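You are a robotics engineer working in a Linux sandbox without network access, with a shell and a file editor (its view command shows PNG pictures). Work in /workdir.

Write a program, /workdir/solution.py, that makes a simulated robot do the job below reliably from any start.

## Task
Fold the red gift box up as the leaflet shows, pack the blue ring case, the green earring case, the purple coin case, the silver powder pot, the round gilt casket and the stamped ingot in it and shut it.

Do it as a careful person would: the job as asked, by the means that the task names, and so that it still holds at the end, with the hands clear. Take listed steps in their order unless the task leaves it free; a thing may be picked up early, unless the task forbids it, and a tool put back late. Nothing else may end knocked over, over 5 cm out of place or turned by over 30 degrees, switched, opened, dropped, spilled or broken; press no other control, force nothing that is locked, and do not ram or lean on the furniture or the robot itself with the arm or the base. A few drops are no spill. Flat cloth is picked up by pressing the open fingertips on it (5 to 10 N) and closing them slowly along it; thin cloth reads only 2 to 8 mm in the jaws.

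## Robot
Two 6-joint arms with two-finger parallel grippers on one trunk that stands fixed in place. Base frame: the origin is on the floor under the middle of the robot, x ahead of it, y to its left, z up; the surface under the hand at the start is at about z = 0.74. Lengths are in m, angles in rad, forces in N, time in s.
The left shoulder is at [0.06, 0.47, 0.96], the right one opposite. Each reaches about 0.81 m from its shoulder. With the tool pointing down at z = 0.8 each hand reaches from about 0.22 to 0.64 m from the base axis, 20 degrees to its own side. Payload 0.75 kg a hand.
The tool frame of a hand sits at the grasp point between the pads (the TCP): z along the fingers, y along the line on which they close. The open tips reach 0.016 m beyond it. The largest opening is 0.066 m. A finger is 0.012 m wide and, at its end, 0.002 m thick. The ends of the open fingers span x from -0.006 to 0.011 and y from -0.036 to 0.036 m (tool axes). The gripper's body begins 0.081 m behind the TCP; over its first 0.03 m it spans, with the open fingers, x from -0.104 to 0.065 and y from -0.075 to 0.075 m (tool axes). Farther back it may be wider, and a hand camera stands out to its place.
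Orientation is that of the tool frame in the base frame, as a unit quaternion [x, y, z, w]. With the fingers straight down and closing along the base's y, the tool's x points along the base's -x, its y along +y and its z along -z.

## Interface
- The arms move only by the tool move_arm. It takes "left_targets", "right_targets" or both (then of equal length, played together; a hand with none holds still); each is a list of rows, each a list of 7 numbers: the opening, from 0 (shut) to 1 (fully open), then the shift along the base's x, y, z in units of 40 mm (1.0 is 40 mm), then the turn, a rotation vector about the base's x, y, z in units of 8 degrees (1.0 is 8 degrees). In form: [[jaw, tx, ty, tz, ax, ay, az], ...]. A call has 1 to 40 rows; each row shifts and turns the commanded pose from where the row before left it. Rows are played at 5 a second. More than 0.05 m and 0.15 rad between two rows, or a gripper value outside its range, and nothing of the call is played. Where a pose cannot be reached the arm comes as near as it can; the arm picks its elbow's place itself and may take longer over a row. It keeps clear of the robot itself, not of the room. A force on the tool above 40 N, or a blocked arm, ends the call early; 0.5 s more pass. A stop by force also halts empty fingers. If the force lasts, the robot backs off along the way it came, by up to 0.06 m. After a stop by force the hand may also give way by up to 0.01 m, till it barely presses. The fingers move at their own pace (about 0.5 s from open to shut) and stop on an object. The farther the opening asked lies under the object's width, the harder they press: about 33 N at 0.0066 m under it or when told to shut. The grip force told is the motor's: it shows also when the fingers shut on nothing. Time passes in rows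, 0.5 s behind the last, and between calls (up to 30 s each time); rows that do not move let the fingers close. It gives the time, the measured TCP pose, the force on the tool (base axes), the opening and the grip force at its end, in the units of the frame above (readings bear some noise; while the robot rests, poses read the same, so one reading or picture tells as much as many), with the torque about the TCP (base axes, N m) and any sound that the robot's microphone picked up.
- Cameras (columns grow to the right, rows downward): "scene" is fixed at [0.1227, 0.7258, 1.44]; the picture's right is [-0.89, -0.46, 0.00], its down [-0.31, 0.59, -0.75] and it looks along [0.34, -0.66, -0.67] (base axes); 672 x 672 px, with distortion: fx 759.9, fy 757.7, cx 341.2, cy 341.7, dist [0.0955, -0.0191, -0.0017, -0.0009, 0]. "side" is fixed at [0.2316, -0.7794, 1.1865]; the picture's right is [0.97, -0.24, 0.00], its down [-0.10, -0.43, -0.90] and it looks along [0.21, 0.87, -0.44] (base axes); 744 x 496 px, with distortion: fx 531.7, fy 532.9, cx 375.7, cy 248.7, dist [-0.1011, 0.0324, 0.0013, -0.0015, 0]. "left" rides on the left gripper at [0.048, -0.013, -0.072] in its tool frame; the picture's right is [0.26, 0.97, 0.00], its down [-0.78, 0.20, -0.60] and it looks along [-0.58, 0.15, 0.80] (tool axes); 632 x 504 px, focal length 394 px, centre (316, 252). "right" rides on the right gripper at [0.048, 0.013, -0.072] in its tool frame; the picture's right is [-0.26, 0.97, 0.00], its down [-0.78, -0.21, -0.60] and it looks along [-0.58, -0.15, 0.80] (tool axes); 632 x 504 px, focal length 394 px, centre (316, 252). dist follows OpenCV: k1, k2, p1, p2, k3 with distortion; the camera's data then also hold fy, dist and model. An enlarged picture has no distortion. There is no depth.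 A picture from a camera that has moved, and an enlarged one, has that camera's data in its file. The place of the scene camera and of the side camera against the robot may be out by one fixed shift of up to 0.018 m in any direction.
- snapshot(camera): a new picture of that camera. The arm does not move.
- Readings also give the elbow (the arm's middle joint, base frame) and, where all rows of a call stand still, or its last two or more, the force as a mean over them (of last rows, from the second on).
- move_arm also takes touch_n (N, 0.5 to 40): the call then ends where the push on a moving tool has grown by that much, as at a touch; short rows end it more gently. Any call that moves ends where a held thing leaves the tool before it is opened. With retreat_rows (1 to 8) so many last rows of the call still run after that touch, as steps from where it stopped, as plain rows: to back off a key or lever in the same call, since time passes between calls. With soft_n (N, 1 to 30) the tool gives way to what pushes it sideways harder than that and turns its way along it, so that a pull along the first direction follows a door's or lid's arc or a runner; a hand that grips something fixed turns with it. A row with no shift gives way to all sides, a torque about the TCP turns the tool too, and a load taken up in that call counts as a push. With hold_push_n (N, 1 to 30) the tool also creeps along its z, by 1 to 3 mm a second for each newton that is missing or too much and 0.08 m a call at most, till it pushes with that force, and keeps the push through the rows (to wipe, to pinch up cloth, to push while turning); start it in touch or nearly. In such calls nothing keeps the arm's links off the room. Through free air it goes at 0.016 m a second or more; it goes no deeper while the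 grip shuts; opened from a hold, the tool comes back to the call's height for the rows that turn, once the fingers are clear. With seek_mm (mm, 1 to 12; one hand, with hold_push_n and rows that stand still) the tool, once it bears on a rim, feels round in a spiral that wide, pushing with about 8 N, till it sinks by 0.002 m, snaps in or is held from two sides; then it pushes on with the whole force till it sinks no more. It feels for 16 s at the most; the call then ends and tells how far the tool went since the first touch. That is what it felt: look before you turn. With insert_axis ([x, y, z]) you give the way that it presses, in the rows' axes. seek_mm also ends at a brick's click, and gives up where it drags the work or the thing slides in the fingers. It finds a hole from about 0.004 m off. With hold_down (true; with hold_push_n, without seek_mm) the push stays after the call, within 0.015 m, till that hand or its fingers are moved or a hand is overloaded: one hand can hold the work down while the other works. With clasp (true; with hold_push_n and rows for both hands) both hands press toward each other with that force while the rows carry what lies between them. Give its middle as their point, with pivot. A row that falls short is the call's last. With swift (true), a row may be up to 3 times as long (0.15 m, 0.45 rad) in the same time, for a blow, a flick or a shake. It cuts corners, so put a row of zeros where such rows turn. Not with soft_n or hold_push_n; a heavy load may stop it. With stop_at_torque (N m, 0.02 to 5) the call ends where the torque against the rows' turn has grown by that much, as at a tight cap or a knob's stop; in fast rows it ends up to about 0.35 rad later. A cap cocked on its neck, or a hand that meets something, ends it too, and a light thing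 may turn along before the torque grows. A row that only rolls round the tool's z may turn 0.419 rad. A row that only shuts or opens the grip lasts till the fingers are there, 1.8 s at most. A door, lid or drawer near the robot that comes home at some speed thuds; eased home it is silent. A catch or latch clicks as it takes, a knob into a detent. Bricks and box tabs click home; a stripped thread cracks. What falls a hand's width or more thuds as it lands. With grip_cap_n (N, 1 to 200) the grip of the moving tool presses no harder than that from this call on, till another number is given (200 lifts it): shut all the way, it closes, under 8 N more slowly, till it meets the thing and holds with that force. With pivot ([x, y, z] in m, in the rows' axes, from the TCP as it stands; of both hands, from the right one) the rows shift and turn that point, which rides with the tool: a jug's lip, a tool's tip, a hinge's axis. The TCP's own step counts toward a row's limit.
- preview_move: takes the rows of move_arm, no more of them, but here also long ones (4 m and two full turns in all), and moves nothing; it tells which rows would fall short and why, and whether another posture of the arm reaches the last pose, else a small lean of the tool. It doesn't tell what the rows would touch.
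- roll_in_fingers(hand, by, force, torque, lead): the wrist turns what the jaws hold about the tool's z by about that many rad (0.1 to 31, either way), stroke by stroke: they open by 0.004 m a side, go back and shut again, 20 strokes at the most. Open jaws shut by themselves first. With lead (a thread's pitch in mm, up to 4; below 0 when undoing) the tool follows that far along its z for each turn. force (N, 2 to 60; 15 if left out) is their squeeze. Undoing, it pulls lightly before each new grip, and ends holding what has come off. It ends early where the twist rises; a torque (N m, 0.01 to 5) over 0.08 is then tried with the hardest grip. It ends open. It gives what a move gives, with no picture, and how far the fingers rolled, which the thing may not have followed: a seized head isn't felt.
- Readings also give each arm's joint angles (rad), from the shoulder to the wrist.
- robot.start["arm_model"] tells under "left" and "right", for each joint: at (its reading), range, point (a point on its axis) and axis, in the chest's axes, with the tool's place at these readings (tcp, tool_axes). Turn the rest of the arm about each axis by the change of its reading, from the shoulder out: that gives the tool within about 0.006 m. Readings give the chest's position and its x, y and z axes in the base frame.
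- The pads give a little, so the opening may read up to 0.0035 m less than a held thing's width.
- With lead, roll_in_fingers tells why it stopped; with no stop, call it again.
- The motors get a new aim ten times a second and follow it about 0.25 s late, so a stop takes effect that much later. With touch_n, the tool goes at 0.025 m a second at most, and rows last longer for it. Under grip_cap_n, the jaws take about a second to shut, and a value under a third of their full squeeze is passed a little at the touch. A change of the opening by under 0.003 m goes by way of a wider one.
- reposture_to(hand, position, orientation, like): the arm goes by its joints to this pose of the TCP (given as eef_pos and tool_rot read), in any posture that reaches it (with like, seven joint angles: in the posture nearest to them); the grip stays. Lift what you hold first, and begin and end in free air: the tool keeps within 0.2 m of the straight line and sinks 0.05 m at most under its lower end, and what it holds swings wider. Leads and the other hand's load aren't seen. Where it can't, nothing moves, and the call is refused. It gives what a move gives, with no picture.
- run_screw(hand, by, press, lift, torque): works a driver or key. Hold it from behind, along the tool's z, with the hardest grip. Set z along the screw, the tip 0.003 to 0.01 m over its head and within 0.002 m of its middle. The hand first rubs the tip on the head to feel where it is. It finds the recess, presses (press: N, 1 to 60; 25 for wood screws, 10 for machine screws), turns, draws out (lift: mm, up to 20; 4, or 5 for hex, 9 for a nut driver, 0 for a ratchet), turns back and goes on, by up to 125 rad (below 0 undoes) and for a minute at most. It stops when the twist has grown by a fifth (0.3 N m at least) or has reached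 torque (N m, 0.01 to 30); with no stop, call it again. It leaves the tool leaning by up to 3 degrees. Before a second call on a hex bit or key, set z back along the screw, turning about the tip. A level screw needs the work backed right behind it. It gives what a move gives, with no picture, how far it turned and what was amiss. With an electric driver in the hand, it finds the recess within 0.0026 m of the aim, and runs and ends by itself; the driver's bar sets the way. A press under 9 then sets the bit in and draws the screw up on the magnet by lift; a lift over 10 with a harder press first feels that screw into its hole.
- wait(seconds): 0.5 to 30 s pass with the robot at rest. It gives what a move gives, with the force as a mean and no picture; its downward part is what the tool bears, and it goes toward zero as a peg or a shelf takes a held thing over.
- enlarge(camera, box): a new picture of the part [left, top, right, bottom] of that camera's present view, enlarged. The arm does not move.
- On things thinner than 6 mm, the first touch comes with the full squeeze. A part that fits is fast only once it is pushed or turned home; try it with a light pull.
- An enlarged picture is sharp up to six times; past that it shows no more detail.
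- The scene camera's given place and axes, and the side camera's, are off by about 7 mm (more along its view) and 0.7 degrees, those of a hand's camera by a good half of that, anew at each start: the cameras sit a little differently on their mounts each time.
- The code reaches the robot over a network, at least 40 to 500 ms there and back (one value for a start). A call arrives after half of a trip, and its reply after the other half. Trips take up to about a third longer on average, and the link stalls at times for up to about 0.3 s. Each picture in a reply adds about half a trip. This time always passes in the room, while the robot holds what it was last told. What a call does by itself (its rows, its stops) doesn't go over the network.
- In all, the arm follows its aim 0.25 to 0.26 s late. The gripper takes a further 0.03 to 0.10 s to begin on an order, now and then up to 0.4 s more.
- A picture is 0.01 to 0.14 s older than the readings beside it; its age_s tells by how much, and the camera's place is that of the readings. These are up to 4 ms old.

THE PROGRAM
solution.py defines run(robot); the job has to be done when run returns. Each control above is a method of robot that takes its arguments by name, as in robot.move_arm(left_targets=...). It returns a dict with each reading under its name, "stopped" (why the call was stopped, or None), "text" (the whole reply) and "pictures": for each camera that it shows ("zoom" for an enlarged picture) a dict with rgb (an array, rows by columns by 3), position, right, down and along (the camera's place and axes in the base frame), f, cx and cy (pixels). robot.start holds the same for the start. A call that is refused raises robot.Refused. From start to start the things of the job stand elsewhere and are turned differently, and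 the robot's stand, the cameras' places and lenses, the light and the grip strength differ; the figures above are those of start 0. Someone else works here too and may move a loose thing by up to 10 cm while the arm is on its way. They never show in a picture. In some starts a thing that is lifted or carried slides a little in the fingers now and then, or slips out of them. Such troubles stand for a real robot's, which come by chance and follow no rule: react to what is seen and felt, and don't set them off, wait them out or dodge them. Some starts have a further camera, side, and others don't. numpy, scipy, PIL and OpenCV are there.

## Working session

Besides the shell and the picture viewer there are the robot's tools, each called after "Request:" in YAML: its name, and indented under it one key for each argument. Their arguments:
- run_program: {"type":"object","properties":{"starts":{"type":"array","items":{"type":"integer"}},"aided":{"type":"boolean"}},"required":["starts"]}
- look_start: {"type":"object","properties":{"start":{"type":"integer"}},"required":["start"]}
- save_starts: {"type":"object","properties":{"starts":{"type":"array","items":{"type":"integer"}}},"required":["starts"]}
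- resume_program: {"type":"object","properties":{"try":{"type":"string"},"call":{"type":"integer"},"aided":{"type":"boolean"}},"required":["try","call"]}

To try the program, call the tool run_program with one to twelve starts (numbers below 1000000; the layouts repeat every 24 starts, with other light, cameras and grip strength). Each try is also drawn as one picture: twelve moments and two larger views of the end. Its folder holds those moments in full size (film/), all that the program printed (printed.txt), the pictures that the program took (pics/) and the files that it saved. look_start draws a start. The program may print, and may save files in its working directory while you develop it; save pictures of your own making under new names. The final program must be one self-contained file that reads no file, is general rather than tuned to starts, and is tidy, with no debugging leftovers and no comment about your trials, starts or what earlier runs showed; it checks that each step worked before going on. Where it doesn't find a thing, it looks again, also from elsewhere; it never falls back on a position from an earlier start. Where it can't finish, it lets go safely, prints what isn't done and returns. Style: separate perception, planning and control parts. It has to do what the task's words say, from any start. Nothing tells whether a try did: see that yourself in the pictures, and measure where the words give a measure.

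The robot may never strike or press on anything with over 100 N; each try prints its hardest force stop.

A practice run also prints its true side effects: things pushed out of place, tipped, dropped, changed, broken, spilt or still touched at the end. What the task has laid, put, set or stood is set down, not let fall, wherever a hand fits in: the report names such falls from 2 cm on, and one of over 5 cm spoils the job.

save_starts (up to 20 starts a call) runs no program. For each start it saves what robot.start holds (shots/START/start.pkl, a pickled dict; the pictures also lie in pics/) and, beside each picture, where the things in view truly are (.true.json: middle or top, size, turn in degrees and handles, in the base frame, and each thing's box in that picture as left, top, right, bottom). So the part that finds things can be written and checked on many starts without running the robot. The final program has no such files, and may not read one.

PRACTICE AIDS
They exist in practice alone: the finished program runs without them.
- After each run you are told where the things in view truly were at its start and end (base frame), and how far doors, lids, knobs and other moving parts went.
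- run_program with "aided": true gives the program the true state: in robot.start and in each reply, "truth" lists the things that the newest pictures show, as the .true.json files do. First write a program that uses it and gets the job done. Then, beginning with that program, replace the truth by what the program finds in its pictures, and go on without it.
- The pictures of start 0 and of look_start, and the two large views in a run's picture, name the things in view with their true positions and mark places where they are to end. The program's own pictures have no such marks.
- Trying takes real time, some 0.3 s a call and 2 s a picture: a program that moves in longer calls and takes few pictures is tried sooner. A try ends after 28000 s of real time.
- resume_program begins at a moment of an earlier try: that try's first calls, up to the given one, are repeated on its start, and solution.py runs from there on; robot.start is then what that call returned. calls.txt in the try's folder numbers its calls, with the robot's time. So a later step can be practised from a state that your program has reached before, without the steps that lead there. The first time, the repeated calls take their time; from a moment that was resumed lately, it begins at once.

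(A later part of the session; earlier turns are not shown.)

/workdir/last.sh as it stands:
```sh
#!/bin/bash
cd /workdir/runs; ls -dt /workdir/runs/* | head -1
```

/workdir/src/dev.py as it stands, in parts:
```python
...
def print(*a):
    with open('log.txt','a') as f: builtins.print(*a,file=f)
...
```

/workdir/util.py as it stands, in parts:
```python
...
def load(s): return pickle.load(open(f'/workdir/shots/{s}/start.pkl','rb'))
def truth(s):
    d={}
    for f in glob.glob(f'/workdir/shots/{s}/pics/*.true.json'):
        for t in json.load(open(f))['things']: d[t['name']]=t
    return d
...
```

```bash
cd /workdir; cat src/kin.py src/ctl.py src/dev.py; cat util.py; cat e6.py
```

```text
import numpy as np
from scipy.spatial.transform import Rotation as Rot
UPPER,FORE,HAND,KINK=0.3059,0.3001,0.1999,0.1948
Q_LOW=np.array([-3.054,-1.815,0.035,-3.054,-1.832,-3.054]); Q_HIGH=np.array([3.054,1.221,3.106,3.054,2.199,3.054])
def rot_y(a): c,s=np.cos(a),np.sin(a); return np.array([[c,0,s],[0,1,0],[-s,0,c]])
def rot_z(a): c,s=np.cos(a),np.sin(a); return np.array([[c,-s,0],[s,c,0],[0,0,1]])
def chain(h,q):
    s=1 if h=='left' else -1
    sh=np.array([0.06,0.47*s,0.9598]); R1=rot_z(-s*q[0]); R2=R1@rot_y(q[1]+KINK); el=sh+R2[:,2]*UPPER
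    R3=R1@rot_y(q[1]+q[2]); wr=el+R3[:,2]*FORE; R4=R3@rot_z(-s*q[3]); R5=R4@rot_y(q[4]); R=R5@rot_z(-s*q[5])
    return wr+R[:,2]*HAND,R,np.array([sh,sh,el,wr,wr,wr]),np.array([[0,0,-s],R1[:,1],R1[:,1],-s*R3[:,2],R4[:,1],-s*R[:,2]])
def fk(h,q): return chain(h,q)[:2]
def ik(h,p,R):
    s=1 if h=='left' else -1
    w=p-R[:,2]*HAND-[0.06,0.47*s,0.9598]; d=np.linalg.norm(w)
    if d>UPPER+FORE-0.0005: return None
    q0=-s*np.arctan2(w[1],w[0]); a=np.arctan2(np.hypot(w[0],w[1]),w[2])
    b=np.arccos((UPPER**2+d*d-FORE**2)/(2*UPPER*d)); c=np.arccos((FORE**2+d*d-UPPER**2)/(2*FORE*d))
    q1=a-b-KINK; q2=a+c-q1
    M=(rot_z(-s*q0)@rot_y(q1+q2)).T@R
    return np.array([q0,q1,q2,-s*np.arctan2(M[1,2],M[0,2]),np.arccos(np.clip(M[2,2],-1,1)),-s*np.arctan2(M[2,1],-M[2,0])])
def jac(h,q):
    p,R,P,A=chain(h,q); return np.vstack([np.cross(A,p-P).T,A.T])
DEAD=np.array([2.5,11.7,8,3.5,3.5,3.5])*1e-3
def sag(name,q):
    p,R,P,A=chain(name,q); pts=[(P[1]+P[2])/2,(P[2]+P[3])/2,P[3]+R[:,2]*0.09]; G=np.zeros(6)
    for pt,last,m in zip(pts,(1,2,5),(0.8,0.75,0.75)): G[:last+1]-=np.cross(A,pt-P)[:last+1,2]*9.81*m
    return G*[0,0.0027,0.0026,0.02,0.012,0]
STIFF=np.array([43,265,227,10,37,10.])
def unit(v): v=np.asarray(v,float); return v/np.linalg.norm(v)
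def frame(z,y):
    z=unit(z); y=np.asarray(y,float); y=unit(y-z*(y@z)); return np.stack([np.cross(y,z),y,z],1)
def aim(az,pitch,roll=0):
    az,pitch,roll=np.radians([az,pitch,roll])
    z=np.array([np.cos(az)*np.cos(pitch),np.sin(az)*np.cos(pitch),-np.sin(pitch)])
    return frame(z,[-np.sin(az),np.cos(az),0])@rot_z(roll)
def rotvec(R): return Rot.from_matrix(R).as_rotvec()
def turn(v): return Rot.from_rotvec(v).as_matrix()
class Hand:
    def __init__(s,name):
        s.name=name; s.sense=np.zeros(6); s.bias=np.zeros(6); s.jaw=1.0; s.force=np.zeros(3)
    def read(s,r):
        s.p=np.array(r[s.name+'_eef_pos']); s.R=Rot.from_quat(r[s.name+'_tool_rot']).as_matrix()
        q=ik(s.name,s.p,s.R); s.q=np.delete(r[s.name+'_joint angles'],2) if q is None else q
        s.F=np.array(r[s.name+'_contact_force']); s.T=np.array(r[s.name+'_wrist_torque']); s.opening=r[s.name+'_opening']
    def line(s,p,R=None,jaw=None,speed=0.1,force=None,n=None,start=None):
        p0,R0=start or fk(s.name,s.goal); R=R0 if R is None else R; p=p0 if p is None else np.asarray(p)
        rv=rotvec(R@R0.T); n=n or max(1,int(np.ceil(max(np.linalg.norm(p-p0)/(0.2*speed),np.linalg.norm(rv)/min(0.12,speed*1.2)))))
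        out=[]
        for k in range(1,n+1):
            q=ik(s.name,p0+(p-p0)*k/n,turn(rv*k/n)@R0)
            if q is None or np.any(q<Q_LOW) or np.any(q>Q_HIGH): raise ValueError(f'unreachable {s.name} {p} {q}')
            out.append(q)
        return s.play(out,jaw,force)
    def swing(s,p,R,jaw=None):
        q=ik(s.name,np.asarray(p),R)
        if q is None or np.any(q<Q_LOW) or np.any(q>Q_HIGH): raise ValueError(f'unreachable {s.name} {p} {q}')
        n=1
        while True:
            qs=[s.goal+(q-s.goal)*k/n for k in range(n+1)]; P=[fk(s.name,a) for a in qs]
            if all(np.linalg.norm(a[0]-b[0])<0.034 and np.linalg.norm(rotvec(a[1]@b[1].T))<0.115 for a,b in zip(P,P[1:])): break
            n+=1
        return s.play(qs[1:],jaw)
    def play(s,qs,jaw=None,force=None):
        if jaw is not None: s.jaw=jaw
        f0=s.force; f1=f0 if force is None else np.asarray(force,float); rows=[]
            d=q-s.goal; f=f0+(f1-f0)*(k+1)/len(qs)
            s.sense=np.clip(s.sense+d/0.0005,-1,1); s.goal=q
            p,R=fk(s.name,q+DEAD*s.sense-sag(s.name,q)-s.bias+jac(s.name,q)[:3].T@f/STIFF)
            dp=p-s.cmd[0]; rv=rotvec(R@s.cmd[1].T); m=int(max(np.linalg.norm(dp)/0.049,np.linalg.norm(rv)/0.148))+1
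            rows+=[[float(s.jaw),*(dp/m/0.04).tolist(),*(rv/m/np.radians(8)).tolist()]]*m; s.cmd=(p,R)
        s.force=f1
        return rows
class Arms:
    def __init__(s,robot):
        s.robot=robot; s.left=Hand('left'); s.right=Hand('right'); s.n=0; s.T={}; s.read(robot.start)
        for h in(s.left,s.right): h.goal=h.q; h.cmd=(h.p,h.R)
    def read(s,r):
        s.r=r; s.note(r)
        for h in(s.left,s.right): h.read(r)
    def repose(s,h,p,R):
        q=ik(h.name,np.asarray(p,float),R); q0=h.q
        s.read(s.robot.reposture_to(hand=h.name,position=list(map(float,p)),orientation=Rot.from_matrix(R).as_quat().tolist(),like=np.insert(q,2,0).tolist())); s.n+=1
        h.cmd=(np.asarray(p,float),R); h.goal=q; h.sense=np.sign(q-q0); s.report(h,'repose')
    def move(s,left=None,right=None,learn=False,tag='',**kw):
        rows={h:r for h,r in((s.left,left),(s.right,right)) if r}
        m=max(map(len,rows.values()))
        rows={h:r+[[r[-1][0],0,0,0,0,0,0]]*(m-len(r)) for h,r in rows.items()}
        for i in range(0,m,40):
            s.read(s.robot.move_arm(**{h.name+'_targets':r[i:i+40] for h,r in rows.items()},**kw)); s.n+=1
            if s.r['stopped']:
                for h in rows: h.cmd=(h.p,h.R); h.goal=h.q; h.force=np.zeros(3)
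                break
        for h in rows:
            s.report(h,tag)
            if learn and not s.r['stopped']: h.bias=h.bias+0.7*np.clip(h.q-h.goal,-0.03,0.03)
        return s.r
import builtins,json,time
np.set_printoptions(precision=4,suppress=True,linewidth=200)
def print(*a):
    with open('log.txt','a') as f: builtins.print(*a,file=f)
def _note(s,r):
    for t in r.get('truth',[]): s.T[t['name'].replace('red gift box ','')]=t
    s.last=r.get('truth',[])
def _report(s,h,tag):
    p,R=fk(h.name,h.goal); qc=ik(h.name,*h.cmd)
    with open('data.jsonl','a') as f: f.write(json.dumps(dict(h=h.name,tag=tag,goal=h.goal.tolist(),qc=None if qc is None else qc.tolist(),q=h.q.tolist(),sense=h.sense.tolist(),F=h.F.tolist(),T=h.T.tolist(),t=s.r['t']))+'\n')
    if tag!='free': print(f"#{s.n} {tag} {h.name[0]} e",np.round((h.p-p)*1000,1),np.round(np.degrees(rotvec(h.R@R.T)),1),'F',h.F,'o',h.opening)
    for l in s.r['text'].split('\n'):
        if not l.startswith(('t:','left_','right_','chest','left joints','right joints','stops so far')): print('   TEXT',l[:170])
def _zoom(s,cam,P,half):
    p=s.robot.start['pictures'][cam] if cam in s.robot.start['pictures'] else s.robot.snapshot(camera=cam)['pictures'][cam]
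    d=np.asarray(P)-p['position']; z=d@p['along']; u=d@p['right']/z*p['f']+p['cx']; v=d@p['down']/z*p['f']+p['cy']; k=half/z*p['f']
    H,W=p['rgb'].shape[:2]
    r=s.robot.enlarge(camera=cam,box=[int(max(0,u-k)),int(max(0,v-k)),int(min(W,u+k)),int(min(H,v+k))]); s.n+=1; s.note(r); return r
def _angles(s):
    print('     ',{t['name'][13:]:t['now'] for t in s.last if 'now' in t and abs(t['now'])>0.5},[(t['centre'],t['yaw'],t['tilt']) for t in s.last if t['name']=='red gift box'])
def _box(s):
    b=s.T['red gift box']; c=np.array(b['centre']); c[2]=0.74; a=np.radians(b['yaw']); R=rot_z(a)
    return (lambda x,y,z:c+R@np.array([x,y,z])/1000),R,b['yaw']
Arms.note=_note;Arms.report=_report;Arms.zoom=_zoom;Arms.angles=_angles;Arms.box=_box
import numpy as np, cv2, json, pickle, glob
def load(s): return pickle.load(open(f'/workdir/shots/{s}/start.pkl','rb'))
def truth(s):
    d={}
    for f in glob.glob(f'/workdir/shots/{s}/pics/*.true.json'):
        for t in json.load(open(f))['things']: d[t['name']]=t
    return d
def loadpic(path):
    p=json.load(open(path[:-4]+'.json'))
    for k in ('position','right','down','along','dist'):
        if k in p: p[k]=np.array(p[k])
    p['rgb']=cv2.imread(path)[:,:,::-1].copy()
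    return p
def proj(p,P):
    P=np.asarray(P,float)-p['position']
    x=P@p['right'];y=P@p['down'];z=P@p['along']
    x=x/z;y=y/z
    if p.get('dist') is not None:
        k1,k2,p1,p2,k3=p['dist']; r2=x*x+y*y; g=1+k1*r2+k2*r2*r2+k3*r2**3
        x,y=x*g+2*p1*x*y+p2*(r2+2*x*x), y*g+p1*(r2+2*y*y)+2*p2*x*y
    return np.stack([x*p['f']+p['cx'],y*p.get('fy',p['f'])+p['cy']],-1)
def topdown(p,c,yaw,xr,yr,res,z=0.743):
    xs=np.arange(xr[0],xr[1],res); ys=np.arange(yr[0],yr[1],res)
    X,Y=np.meshgrid(xs,ys)
    cs,sn=np.cos(yaw),np.sin(yaw)
    P=np.stack([c[0]+cs*X-sn*Y,c[1]+sn*X+cs*Y,np.full_like(X,z)],-1)
    uv=proj(p,P).astype(np.float32)-0.5
    return cv2.remap(p['rgb'],uv[...,0],uv[...,1],cv2.INTER_LINEAR)
def save(n,im): cv2.imwrite(n,im[:,:,::-1] if im.ndim==3 else im)
def montage(ims,cols,size=None):
    if size: ims=[cv2.resize(i,size,interpolation=cv2.INTER_AREA) for i in ims]
    h=max(i.shape[0] for i in ims);w=max(i.shape[1] for i in ims)
    rows=(len(ims)+cols-1)//cols
    M=np.zeros((rows*h,cols*w,3),np.uint8)
    for k,i in enumerate(ims): M[k//cols*h:k//cols*h+i.shape[0],k%cols*w:k%cols*w+i.shape[1]]=i
    return M
def run(robot):
    A=Arms(robot); L,Rr=A.left,A.right
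    rng=np.random.default_rng(int(L.p[0]*1e4))
    A.repose(L,[0.33,0.4,0.97],aim(-10,80)); A.repose(Rr,[0.33,-0.4,0.97],aim(10,80))
    B,RB,yaw=A.box()
    for h,s in((L,1),(Rr,-1)):
        for k in range(16):
            while True:
                R=aim(-50*s+rng.uniform(-45,45),rng.uniform(50,95),rng.uniform(-100,100))
                al=R@[-0.58,0.15*s,0.8]
                if al[2]>-0.55: continue
                p=B(rng.uniform(-70,70),rng.uniform(-90,40) if s<0 else rng.uniform(20,190),0)-al*rng.uniform(0.17,0.3)-R@[0.048,-0.013*s,-0.072]
                q=ik(h.name,p,R)
                if q is None or q[4]<0.35 or abs(q[3])>1.5 or abs(q[5])>2.6 or p[2]<0.81 or p[0]>0.55 or (p-R[:,2]*0.2)[0]<0.25: continue
                break
            A.move(**{h.name:h.swing(p,R,jaw=1 if k%4 else 0.3)},tag='free')
            r=robot.snapshot(camera=h.name)
            with open('snaps.jsonl','a') as f: f.write(json.dumps(dict(h=h.name,q=h.q.tolist(),sense=h.sense.tolist(),o=h.opening,pos=r['pictures'][h.name]['position'].tolist()))+'\n')
        A.move(**{h.name:h.swing(np.array([0.33,0.4*s,0.97]),aim(-10*s,80))},tag='free')
```

```bash
cd /workdir; ls runs/010_start10 runs/010_start10/pics | head -90; python3 mz.py d=010_start10 k=left,right i="range(0,34)" c=6 s=320; cat mz.py
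```

```text
runs/010_start10:
calls.txt
data.jsonl
film
film.png
log.txt
pics
printed.txt
snaps.jsonl
solution.py

runs/010_start10/pics:
000_left.json
000_left.png
000_right.json
000_right.png
000_scene.json
000_scene.png
000_side.json
000_side.png
005_left.json
005_left.png
007_left.json
007_left.png
010_left.json
010_left.png
012_left.json
012_left.png
015_left.json
015_left.png
017_left.json
017_left.png
020_left.json
020_left.png
022_left.json
022_left.png
024_left.json
024_left.png
027_left.json
027_left.png
030_left.json
030_left.png
032_left.json
032_left.png
035_left.json
035_left.png
037_left.json
037_left.png
040_left.json
040_left.png
042_left.json
042_left.png
046_right.json
046_right.png
049_right.json
049_right.png
051_right.json
051_right.png
054_right.json
054_right.png
056_right.json
056_right.png
059_right.json
059_right.png
061_right.json
061_right.png
064_right.json
064_right.png
066_right.json
066_right.png
069_right.json
069_right.png
071_right.json
071_right.png
074_right.json
074_right.png
076_right.json
076_right.png
079_right.json
079_right.png
082_right.json
082_right.png
084_right.json
084_right.png
32 pics
import sys,glob,os,subprocess
from util import *
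d=subprocess.check_output('/workdir/last.sh').decode().strip()
args=sys.argv[1:]
cols=3;size=440;g=0.8;kinds=['zoom'];sel=None
for a in args:
    k,v=a.split('=')
    if k=='d': d=glob.glob(f'/workdir/runs/{v}*')[0]
    if k=='c': cols=int(v)
    if k=='s': size=int(v)
    if k=='g': g=float(v)
    if k=='k': kinds=v.split(',')
    if k=='i': sel=eval(v)
fs=sorted(f for f in glob.glob(d+'/pics/*.png') if f.split('_')[-1][:-4] in kinds and not os.path.basename(f).startswith('000'))
if kinds==['film']: fs=sorted(glob.glob(d+'/film/*.png'))
print(len(fs),'pics')
if sel is not None: fs=[fs[i] for i in sel if i<len(fs)]
ims=[]
for f in fs:
    i=cv2.imread(f)[:,:,::-1]; k=size/max(i.shape[:2]); i=cv2.resize(i,None,fx=k,fy=k,interpolation=cv2.INTER_AREA)
    i=(255*(i/255.)**g).astype(np.uint8); cv2.putText(i,os.path.basename(f)[:-4],(4,16),0,0.5,(0,0,255),1); ims.append(i)
save('/workdir/tmp/m.png',montage(ims,cols))
```

View /workdir/start0/pics/000_scene.png

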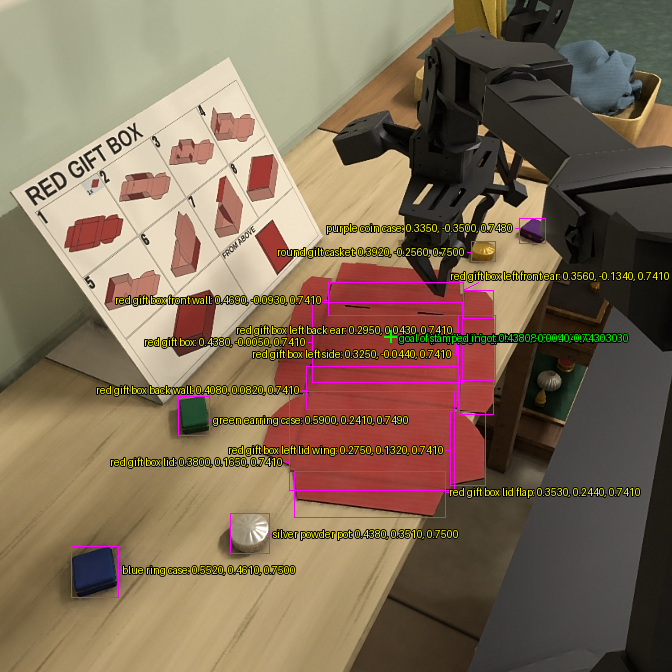

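View /workdir/tmp/m.png

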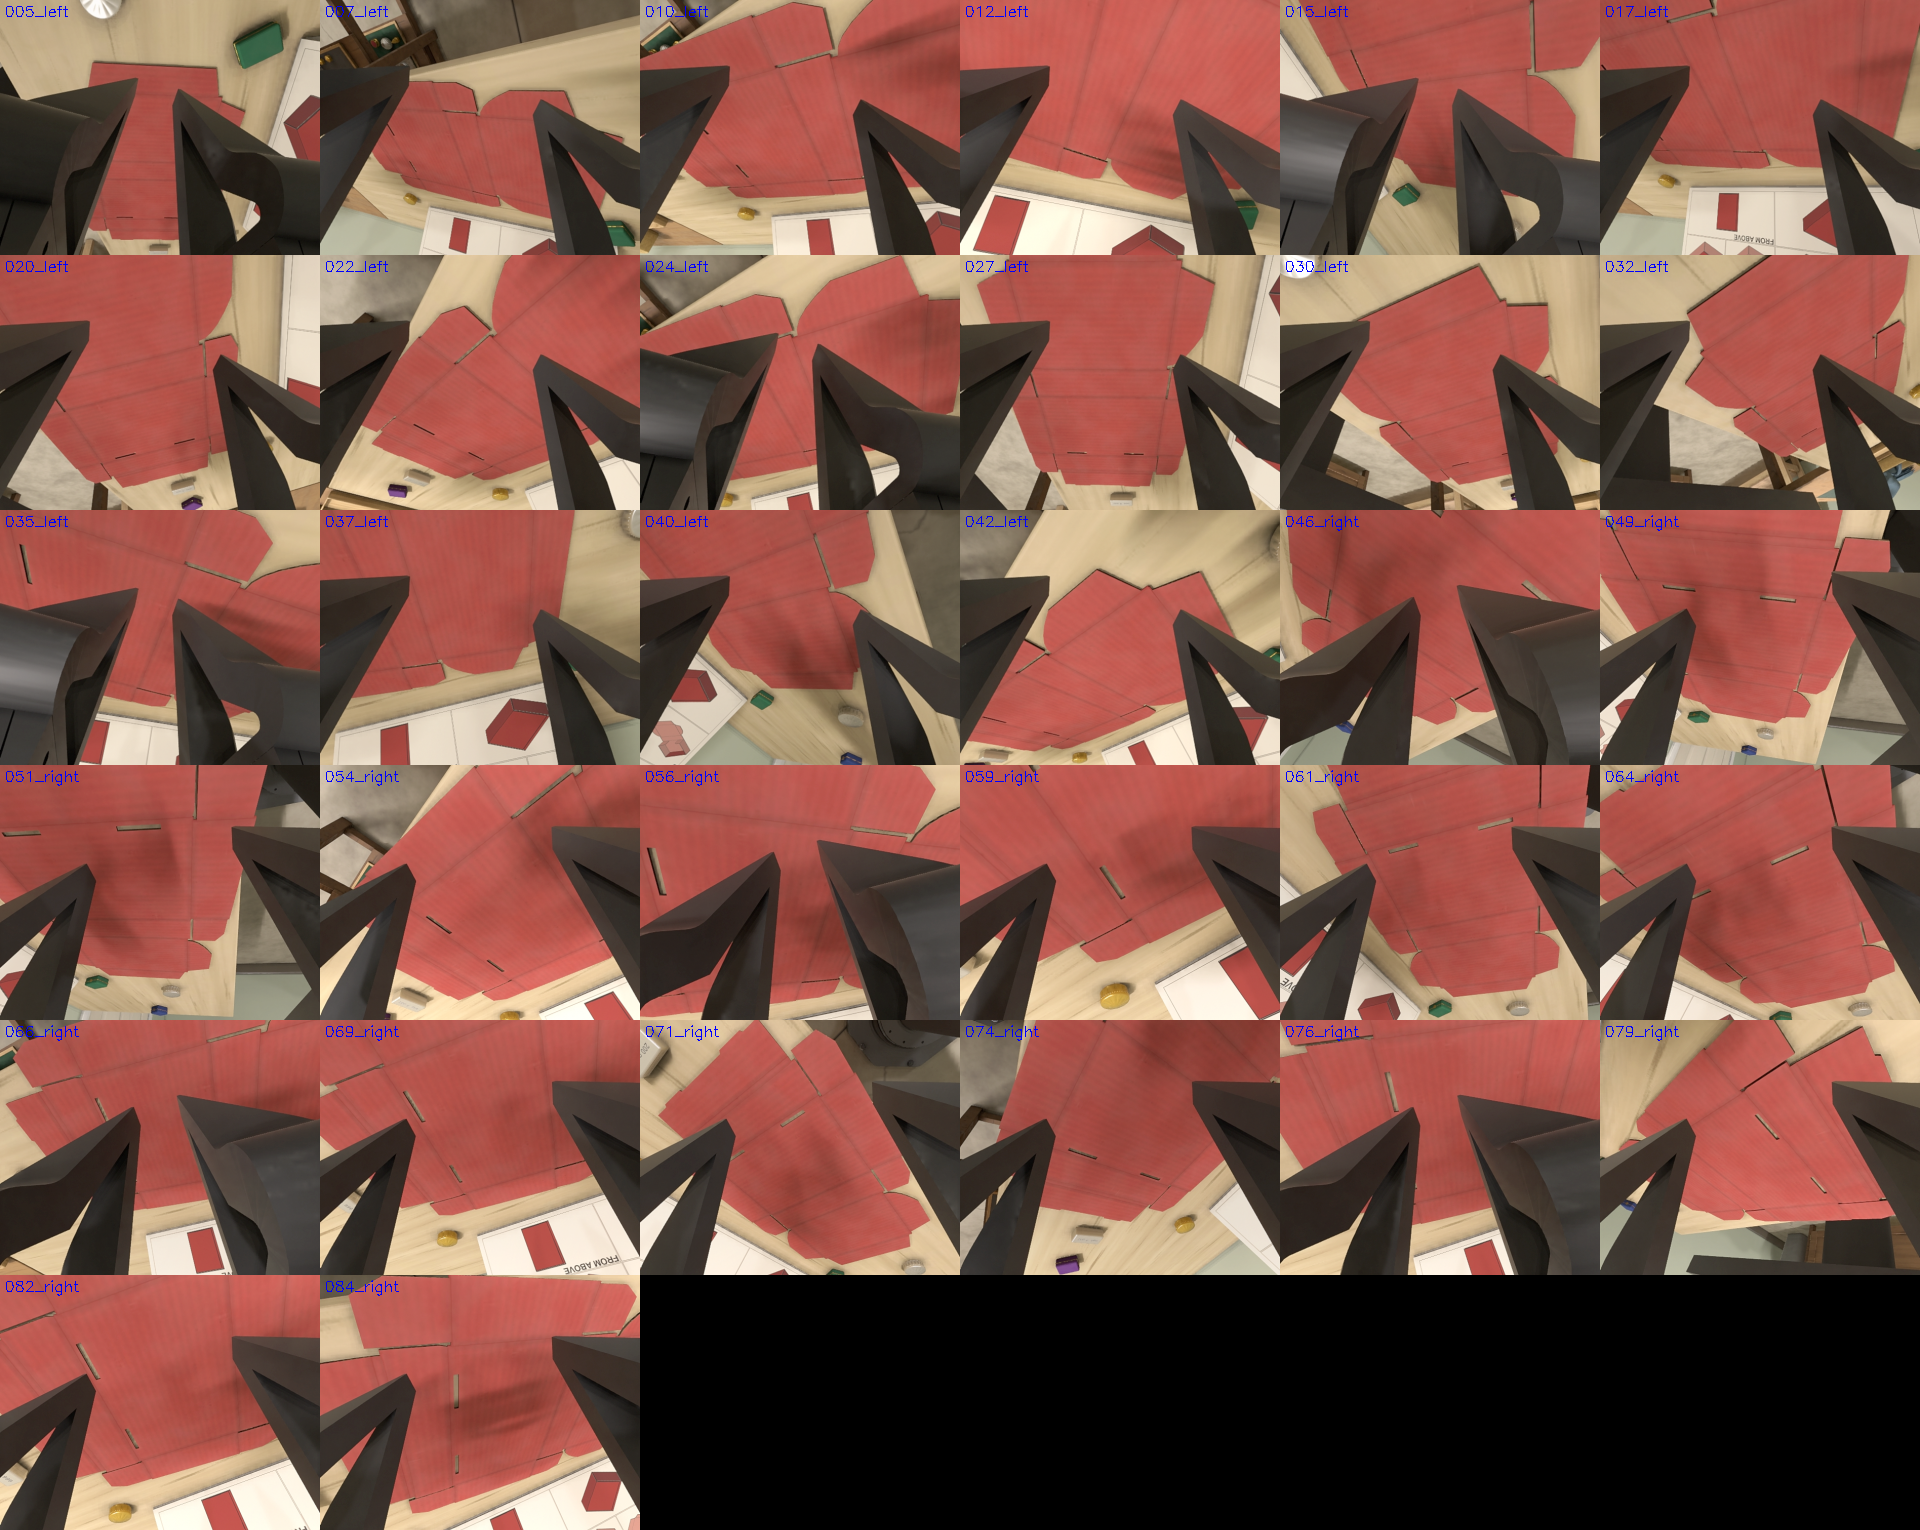

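```bash
cd /workdir; cat runs/010_start10/pics/010_left.json; echo; cat runs/010_start10/printed.txt | head -60; python3 -c "
from util import *
s=load(10); print(s.keys()); print({k:(v if k!='rgb' else v.shape) for k,v in s['pictures']['left'].items()}); print({k:(v if k!='rgb' else v.shape) for k,v in s['pictures']['scene'].items()})
for k,v in truth(10).items(): print(v)
"
```

```text
{"position": [0.2824, 0.0539, 0.9045], "right": [0.4568, 0.8776, -0.1463], "down": [0.6789, -0.2375, 0.6947], "along": [0.5749, -0.4166, -0.7043], "f": 393.8, "cx": 316.0, "cy": 252.0, "age_s": 0.049}
dict_keys(['stopped', 'text', 't', 'left_eef_pos', 'left_tool_rot', 'left_contact_force', 'left_wrist_torque', 'left_opening', 'left_finger_force', 'left_joint angles', 'left_elbow', 'right_eef_pos', 'right_tool_rot', 'right_contact_force', 'right_wrist_torque', 'right_opening', 'right_finger_force', 'right_joint angles', 'right_elbow', 'chest position', 'chest axes', 'pictures', 'arm_model'])
{'position': array([0.2876, 0.0959, 1.0718]), 'right': array([-0.2536,  0.9672,  0.0152]), 'down': array([0.7819, 0.1957, 0.5918]), 'along': array([ 0.5695,  0.1621, -0.8058]), 'f': 393.8, 'cx': 316.0, 'cy': 252.0, 'age_s': 0.025, 'rgb': (504, 632, 3)}
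{'position': array([0.6474, 0.8033, 1.836 ]), 'right': array([-0.9397,  0.3419,  0.    ]), 'down': array([ 0.2707,  0.7441, -0.6107]), 'along': array([-0.2088, -0.5739, -0.7918]), 'f': 811.0, 'cx': 341.2, 'cy': 341.7, 'fy': 808.7, 'dist': array([ 0.0955, -0.0191, -0.0017, -0.0009,  0.    ]), 'model': 'radial', 'age_s': 0.106, 'rgb': (672, 672, 3)}
{'name': 'red gift box', 'centre': [0.429, -0.106, 0.741], 'size': [0.193, 0.138, 0.003], 'yaw': -8.0, 'tilt': 0, 'foot_top_z': [0.74, 0.743], 'box': [0, 0, 115, 139]}
{'name': 'blue ring case', 'centre': [0.502, 0.432, 0.75], 'size': [0.038, 0.038, 0.02], 'yaw': 41.0, 'tilt': 0, 'foot_top_z': [0.74, 0.76], 'box': [556, 259, 568, 267]}
{'name': 'red gift box inside', 'top': [0.43, -0.104, 0.743], 'size': [0.166, 0.101], 'yaw': -8.0}
{'name': 'green earring case', 'centre': [0.588, 0.188, 0.749], 'size': [0.046, 0.032, 0.018], 'yaw': 24.0, 'tilt': 0, 'foot_top_z': [0.74, 0.758], 'box': [301, 276, 335, 317]}
{'name': 'purple coin case', 'centre': [0.424, -0.429, 0.748], 'size': [0.04, 0.04, 0.016], 'yaw': 115.0, 'tilt': 0, 'foot_top_z': [0.74, 0.756]}
{'name': 'silver powder pot', 'centre': [0.426, 0.251, 0.75], 'size': [0.04, 0.04, 0.02], 'yaw': -160.0, 'tilt': 0, 'foot_top_z': [0.74, 0.76], 'box': [406, 162, 454, 207]}
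{'name': 'round gilt casket', 'centre': [0.608, -0.276, 0.75], 'size': [0.037, 0.037, 0.02], 'yaw': -162.0, 'tilt': 0, 'foot_top_z': [0.74, 0.76]}
{'name': 'stamped ingot', 'centre': [0.428, -0.325, 0.748], 'size': [0.05, 0.024, 0.016], 'yaw': -6.0, 'tilt': 0, 'foot_top_z': [0.74, 0.756]}
{'name': 'red gift box left lid wing', 'centre': [0.348, 0.091, 0.741], 'handles': [[0.336, 0.104, 0.741]], 'moves': 'turns', 'axis': [0.15, 0.99, 0.0], 'pivot': [0.365, 0.086, 0.741], 'now': 0.0, 'shut_open': [90.0, 0.0], 'box': [191, 3, 336, 95]}
{'name': 'red gift box inner wall', 'centre': [0.408, -0.251, 0.741], 'handles': [[0.406, -0.266, 0.741]], 'moves': 'turns', 'axis': [-0.99, 0.15, 0.0], 'pivot': [0.412, -0.228, 0.741], 'now': -0.0, 'shut_open': [90.0, 0.0]}
{'name': 'red gift box wall top', 'centre': [0.412, -0.225, 0.741], 'moves': 'turns', 'axis': [-0.99, 0.15, 0.0], 'pivot': [0.413, -0.221, 0.741], 'now': -0.0, 'shut_open': [90.0, 0.0]}
{'name': 'red gift box front wall', 'centre': [0.416, -0.198, 0.741], 'moves': 'turns', 'axis': [-0.99, 0.15, 0.0], 'pivot': [0.419, -0.175, 0.741], 'now': -0.0, 'shut_open': [90.0, 0.0]}
{'name': 'red gift box left back ear', 'centre': [0.324, 0.003, 0.741], 'handles': [[0.337, 0.021, 0.741]], 'moves': 'turns', 'axis': [0.99, -0.15, 0.0], 'pivot': [0.32, -0.024, 0.741], 'now': 0.0, 'shut_open': [90.0, 0.0], 'box': [143, 0, 195, 21]}
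{'name': 'red gift box lid', 'centre': [0.456, 0.072, 0.741], 'moves': 'turns', 'axis': [0.99, -0.15, 0.0], 'pivot': [0.446, 0.009, 0.741], 'now': -0.0, 'shut_open': [90.0, 0.0], 'box': [145, 29, 341, 262]}
{'name': 'red gift box right front ear', 'centre': [0.534, -0.218, 0.741], 'handles': [[0.527, -0.239, 0.741]], 'moves': 'turns', 'axis': [-0.99, 0.15, 0.0], 'pivot': [0.539, -0.189, 0.741], 'now': -0.0, 'shut_open': [90.0, 0.0]}
{'name': 'red gift box lid flap', 'centre': [0.468, 0.154, 0.741], 'handles': [[0.47, 0.166, 0.741]], 'moves': 'turns', 'axis': [0.99, -0.15, 0.0], 'pivot': [0.465, 0.135, 0.741], 'now': 0.0, 'shut_open': [90.0, 0.0], 'box': [269, 105, 372, 261]}
```

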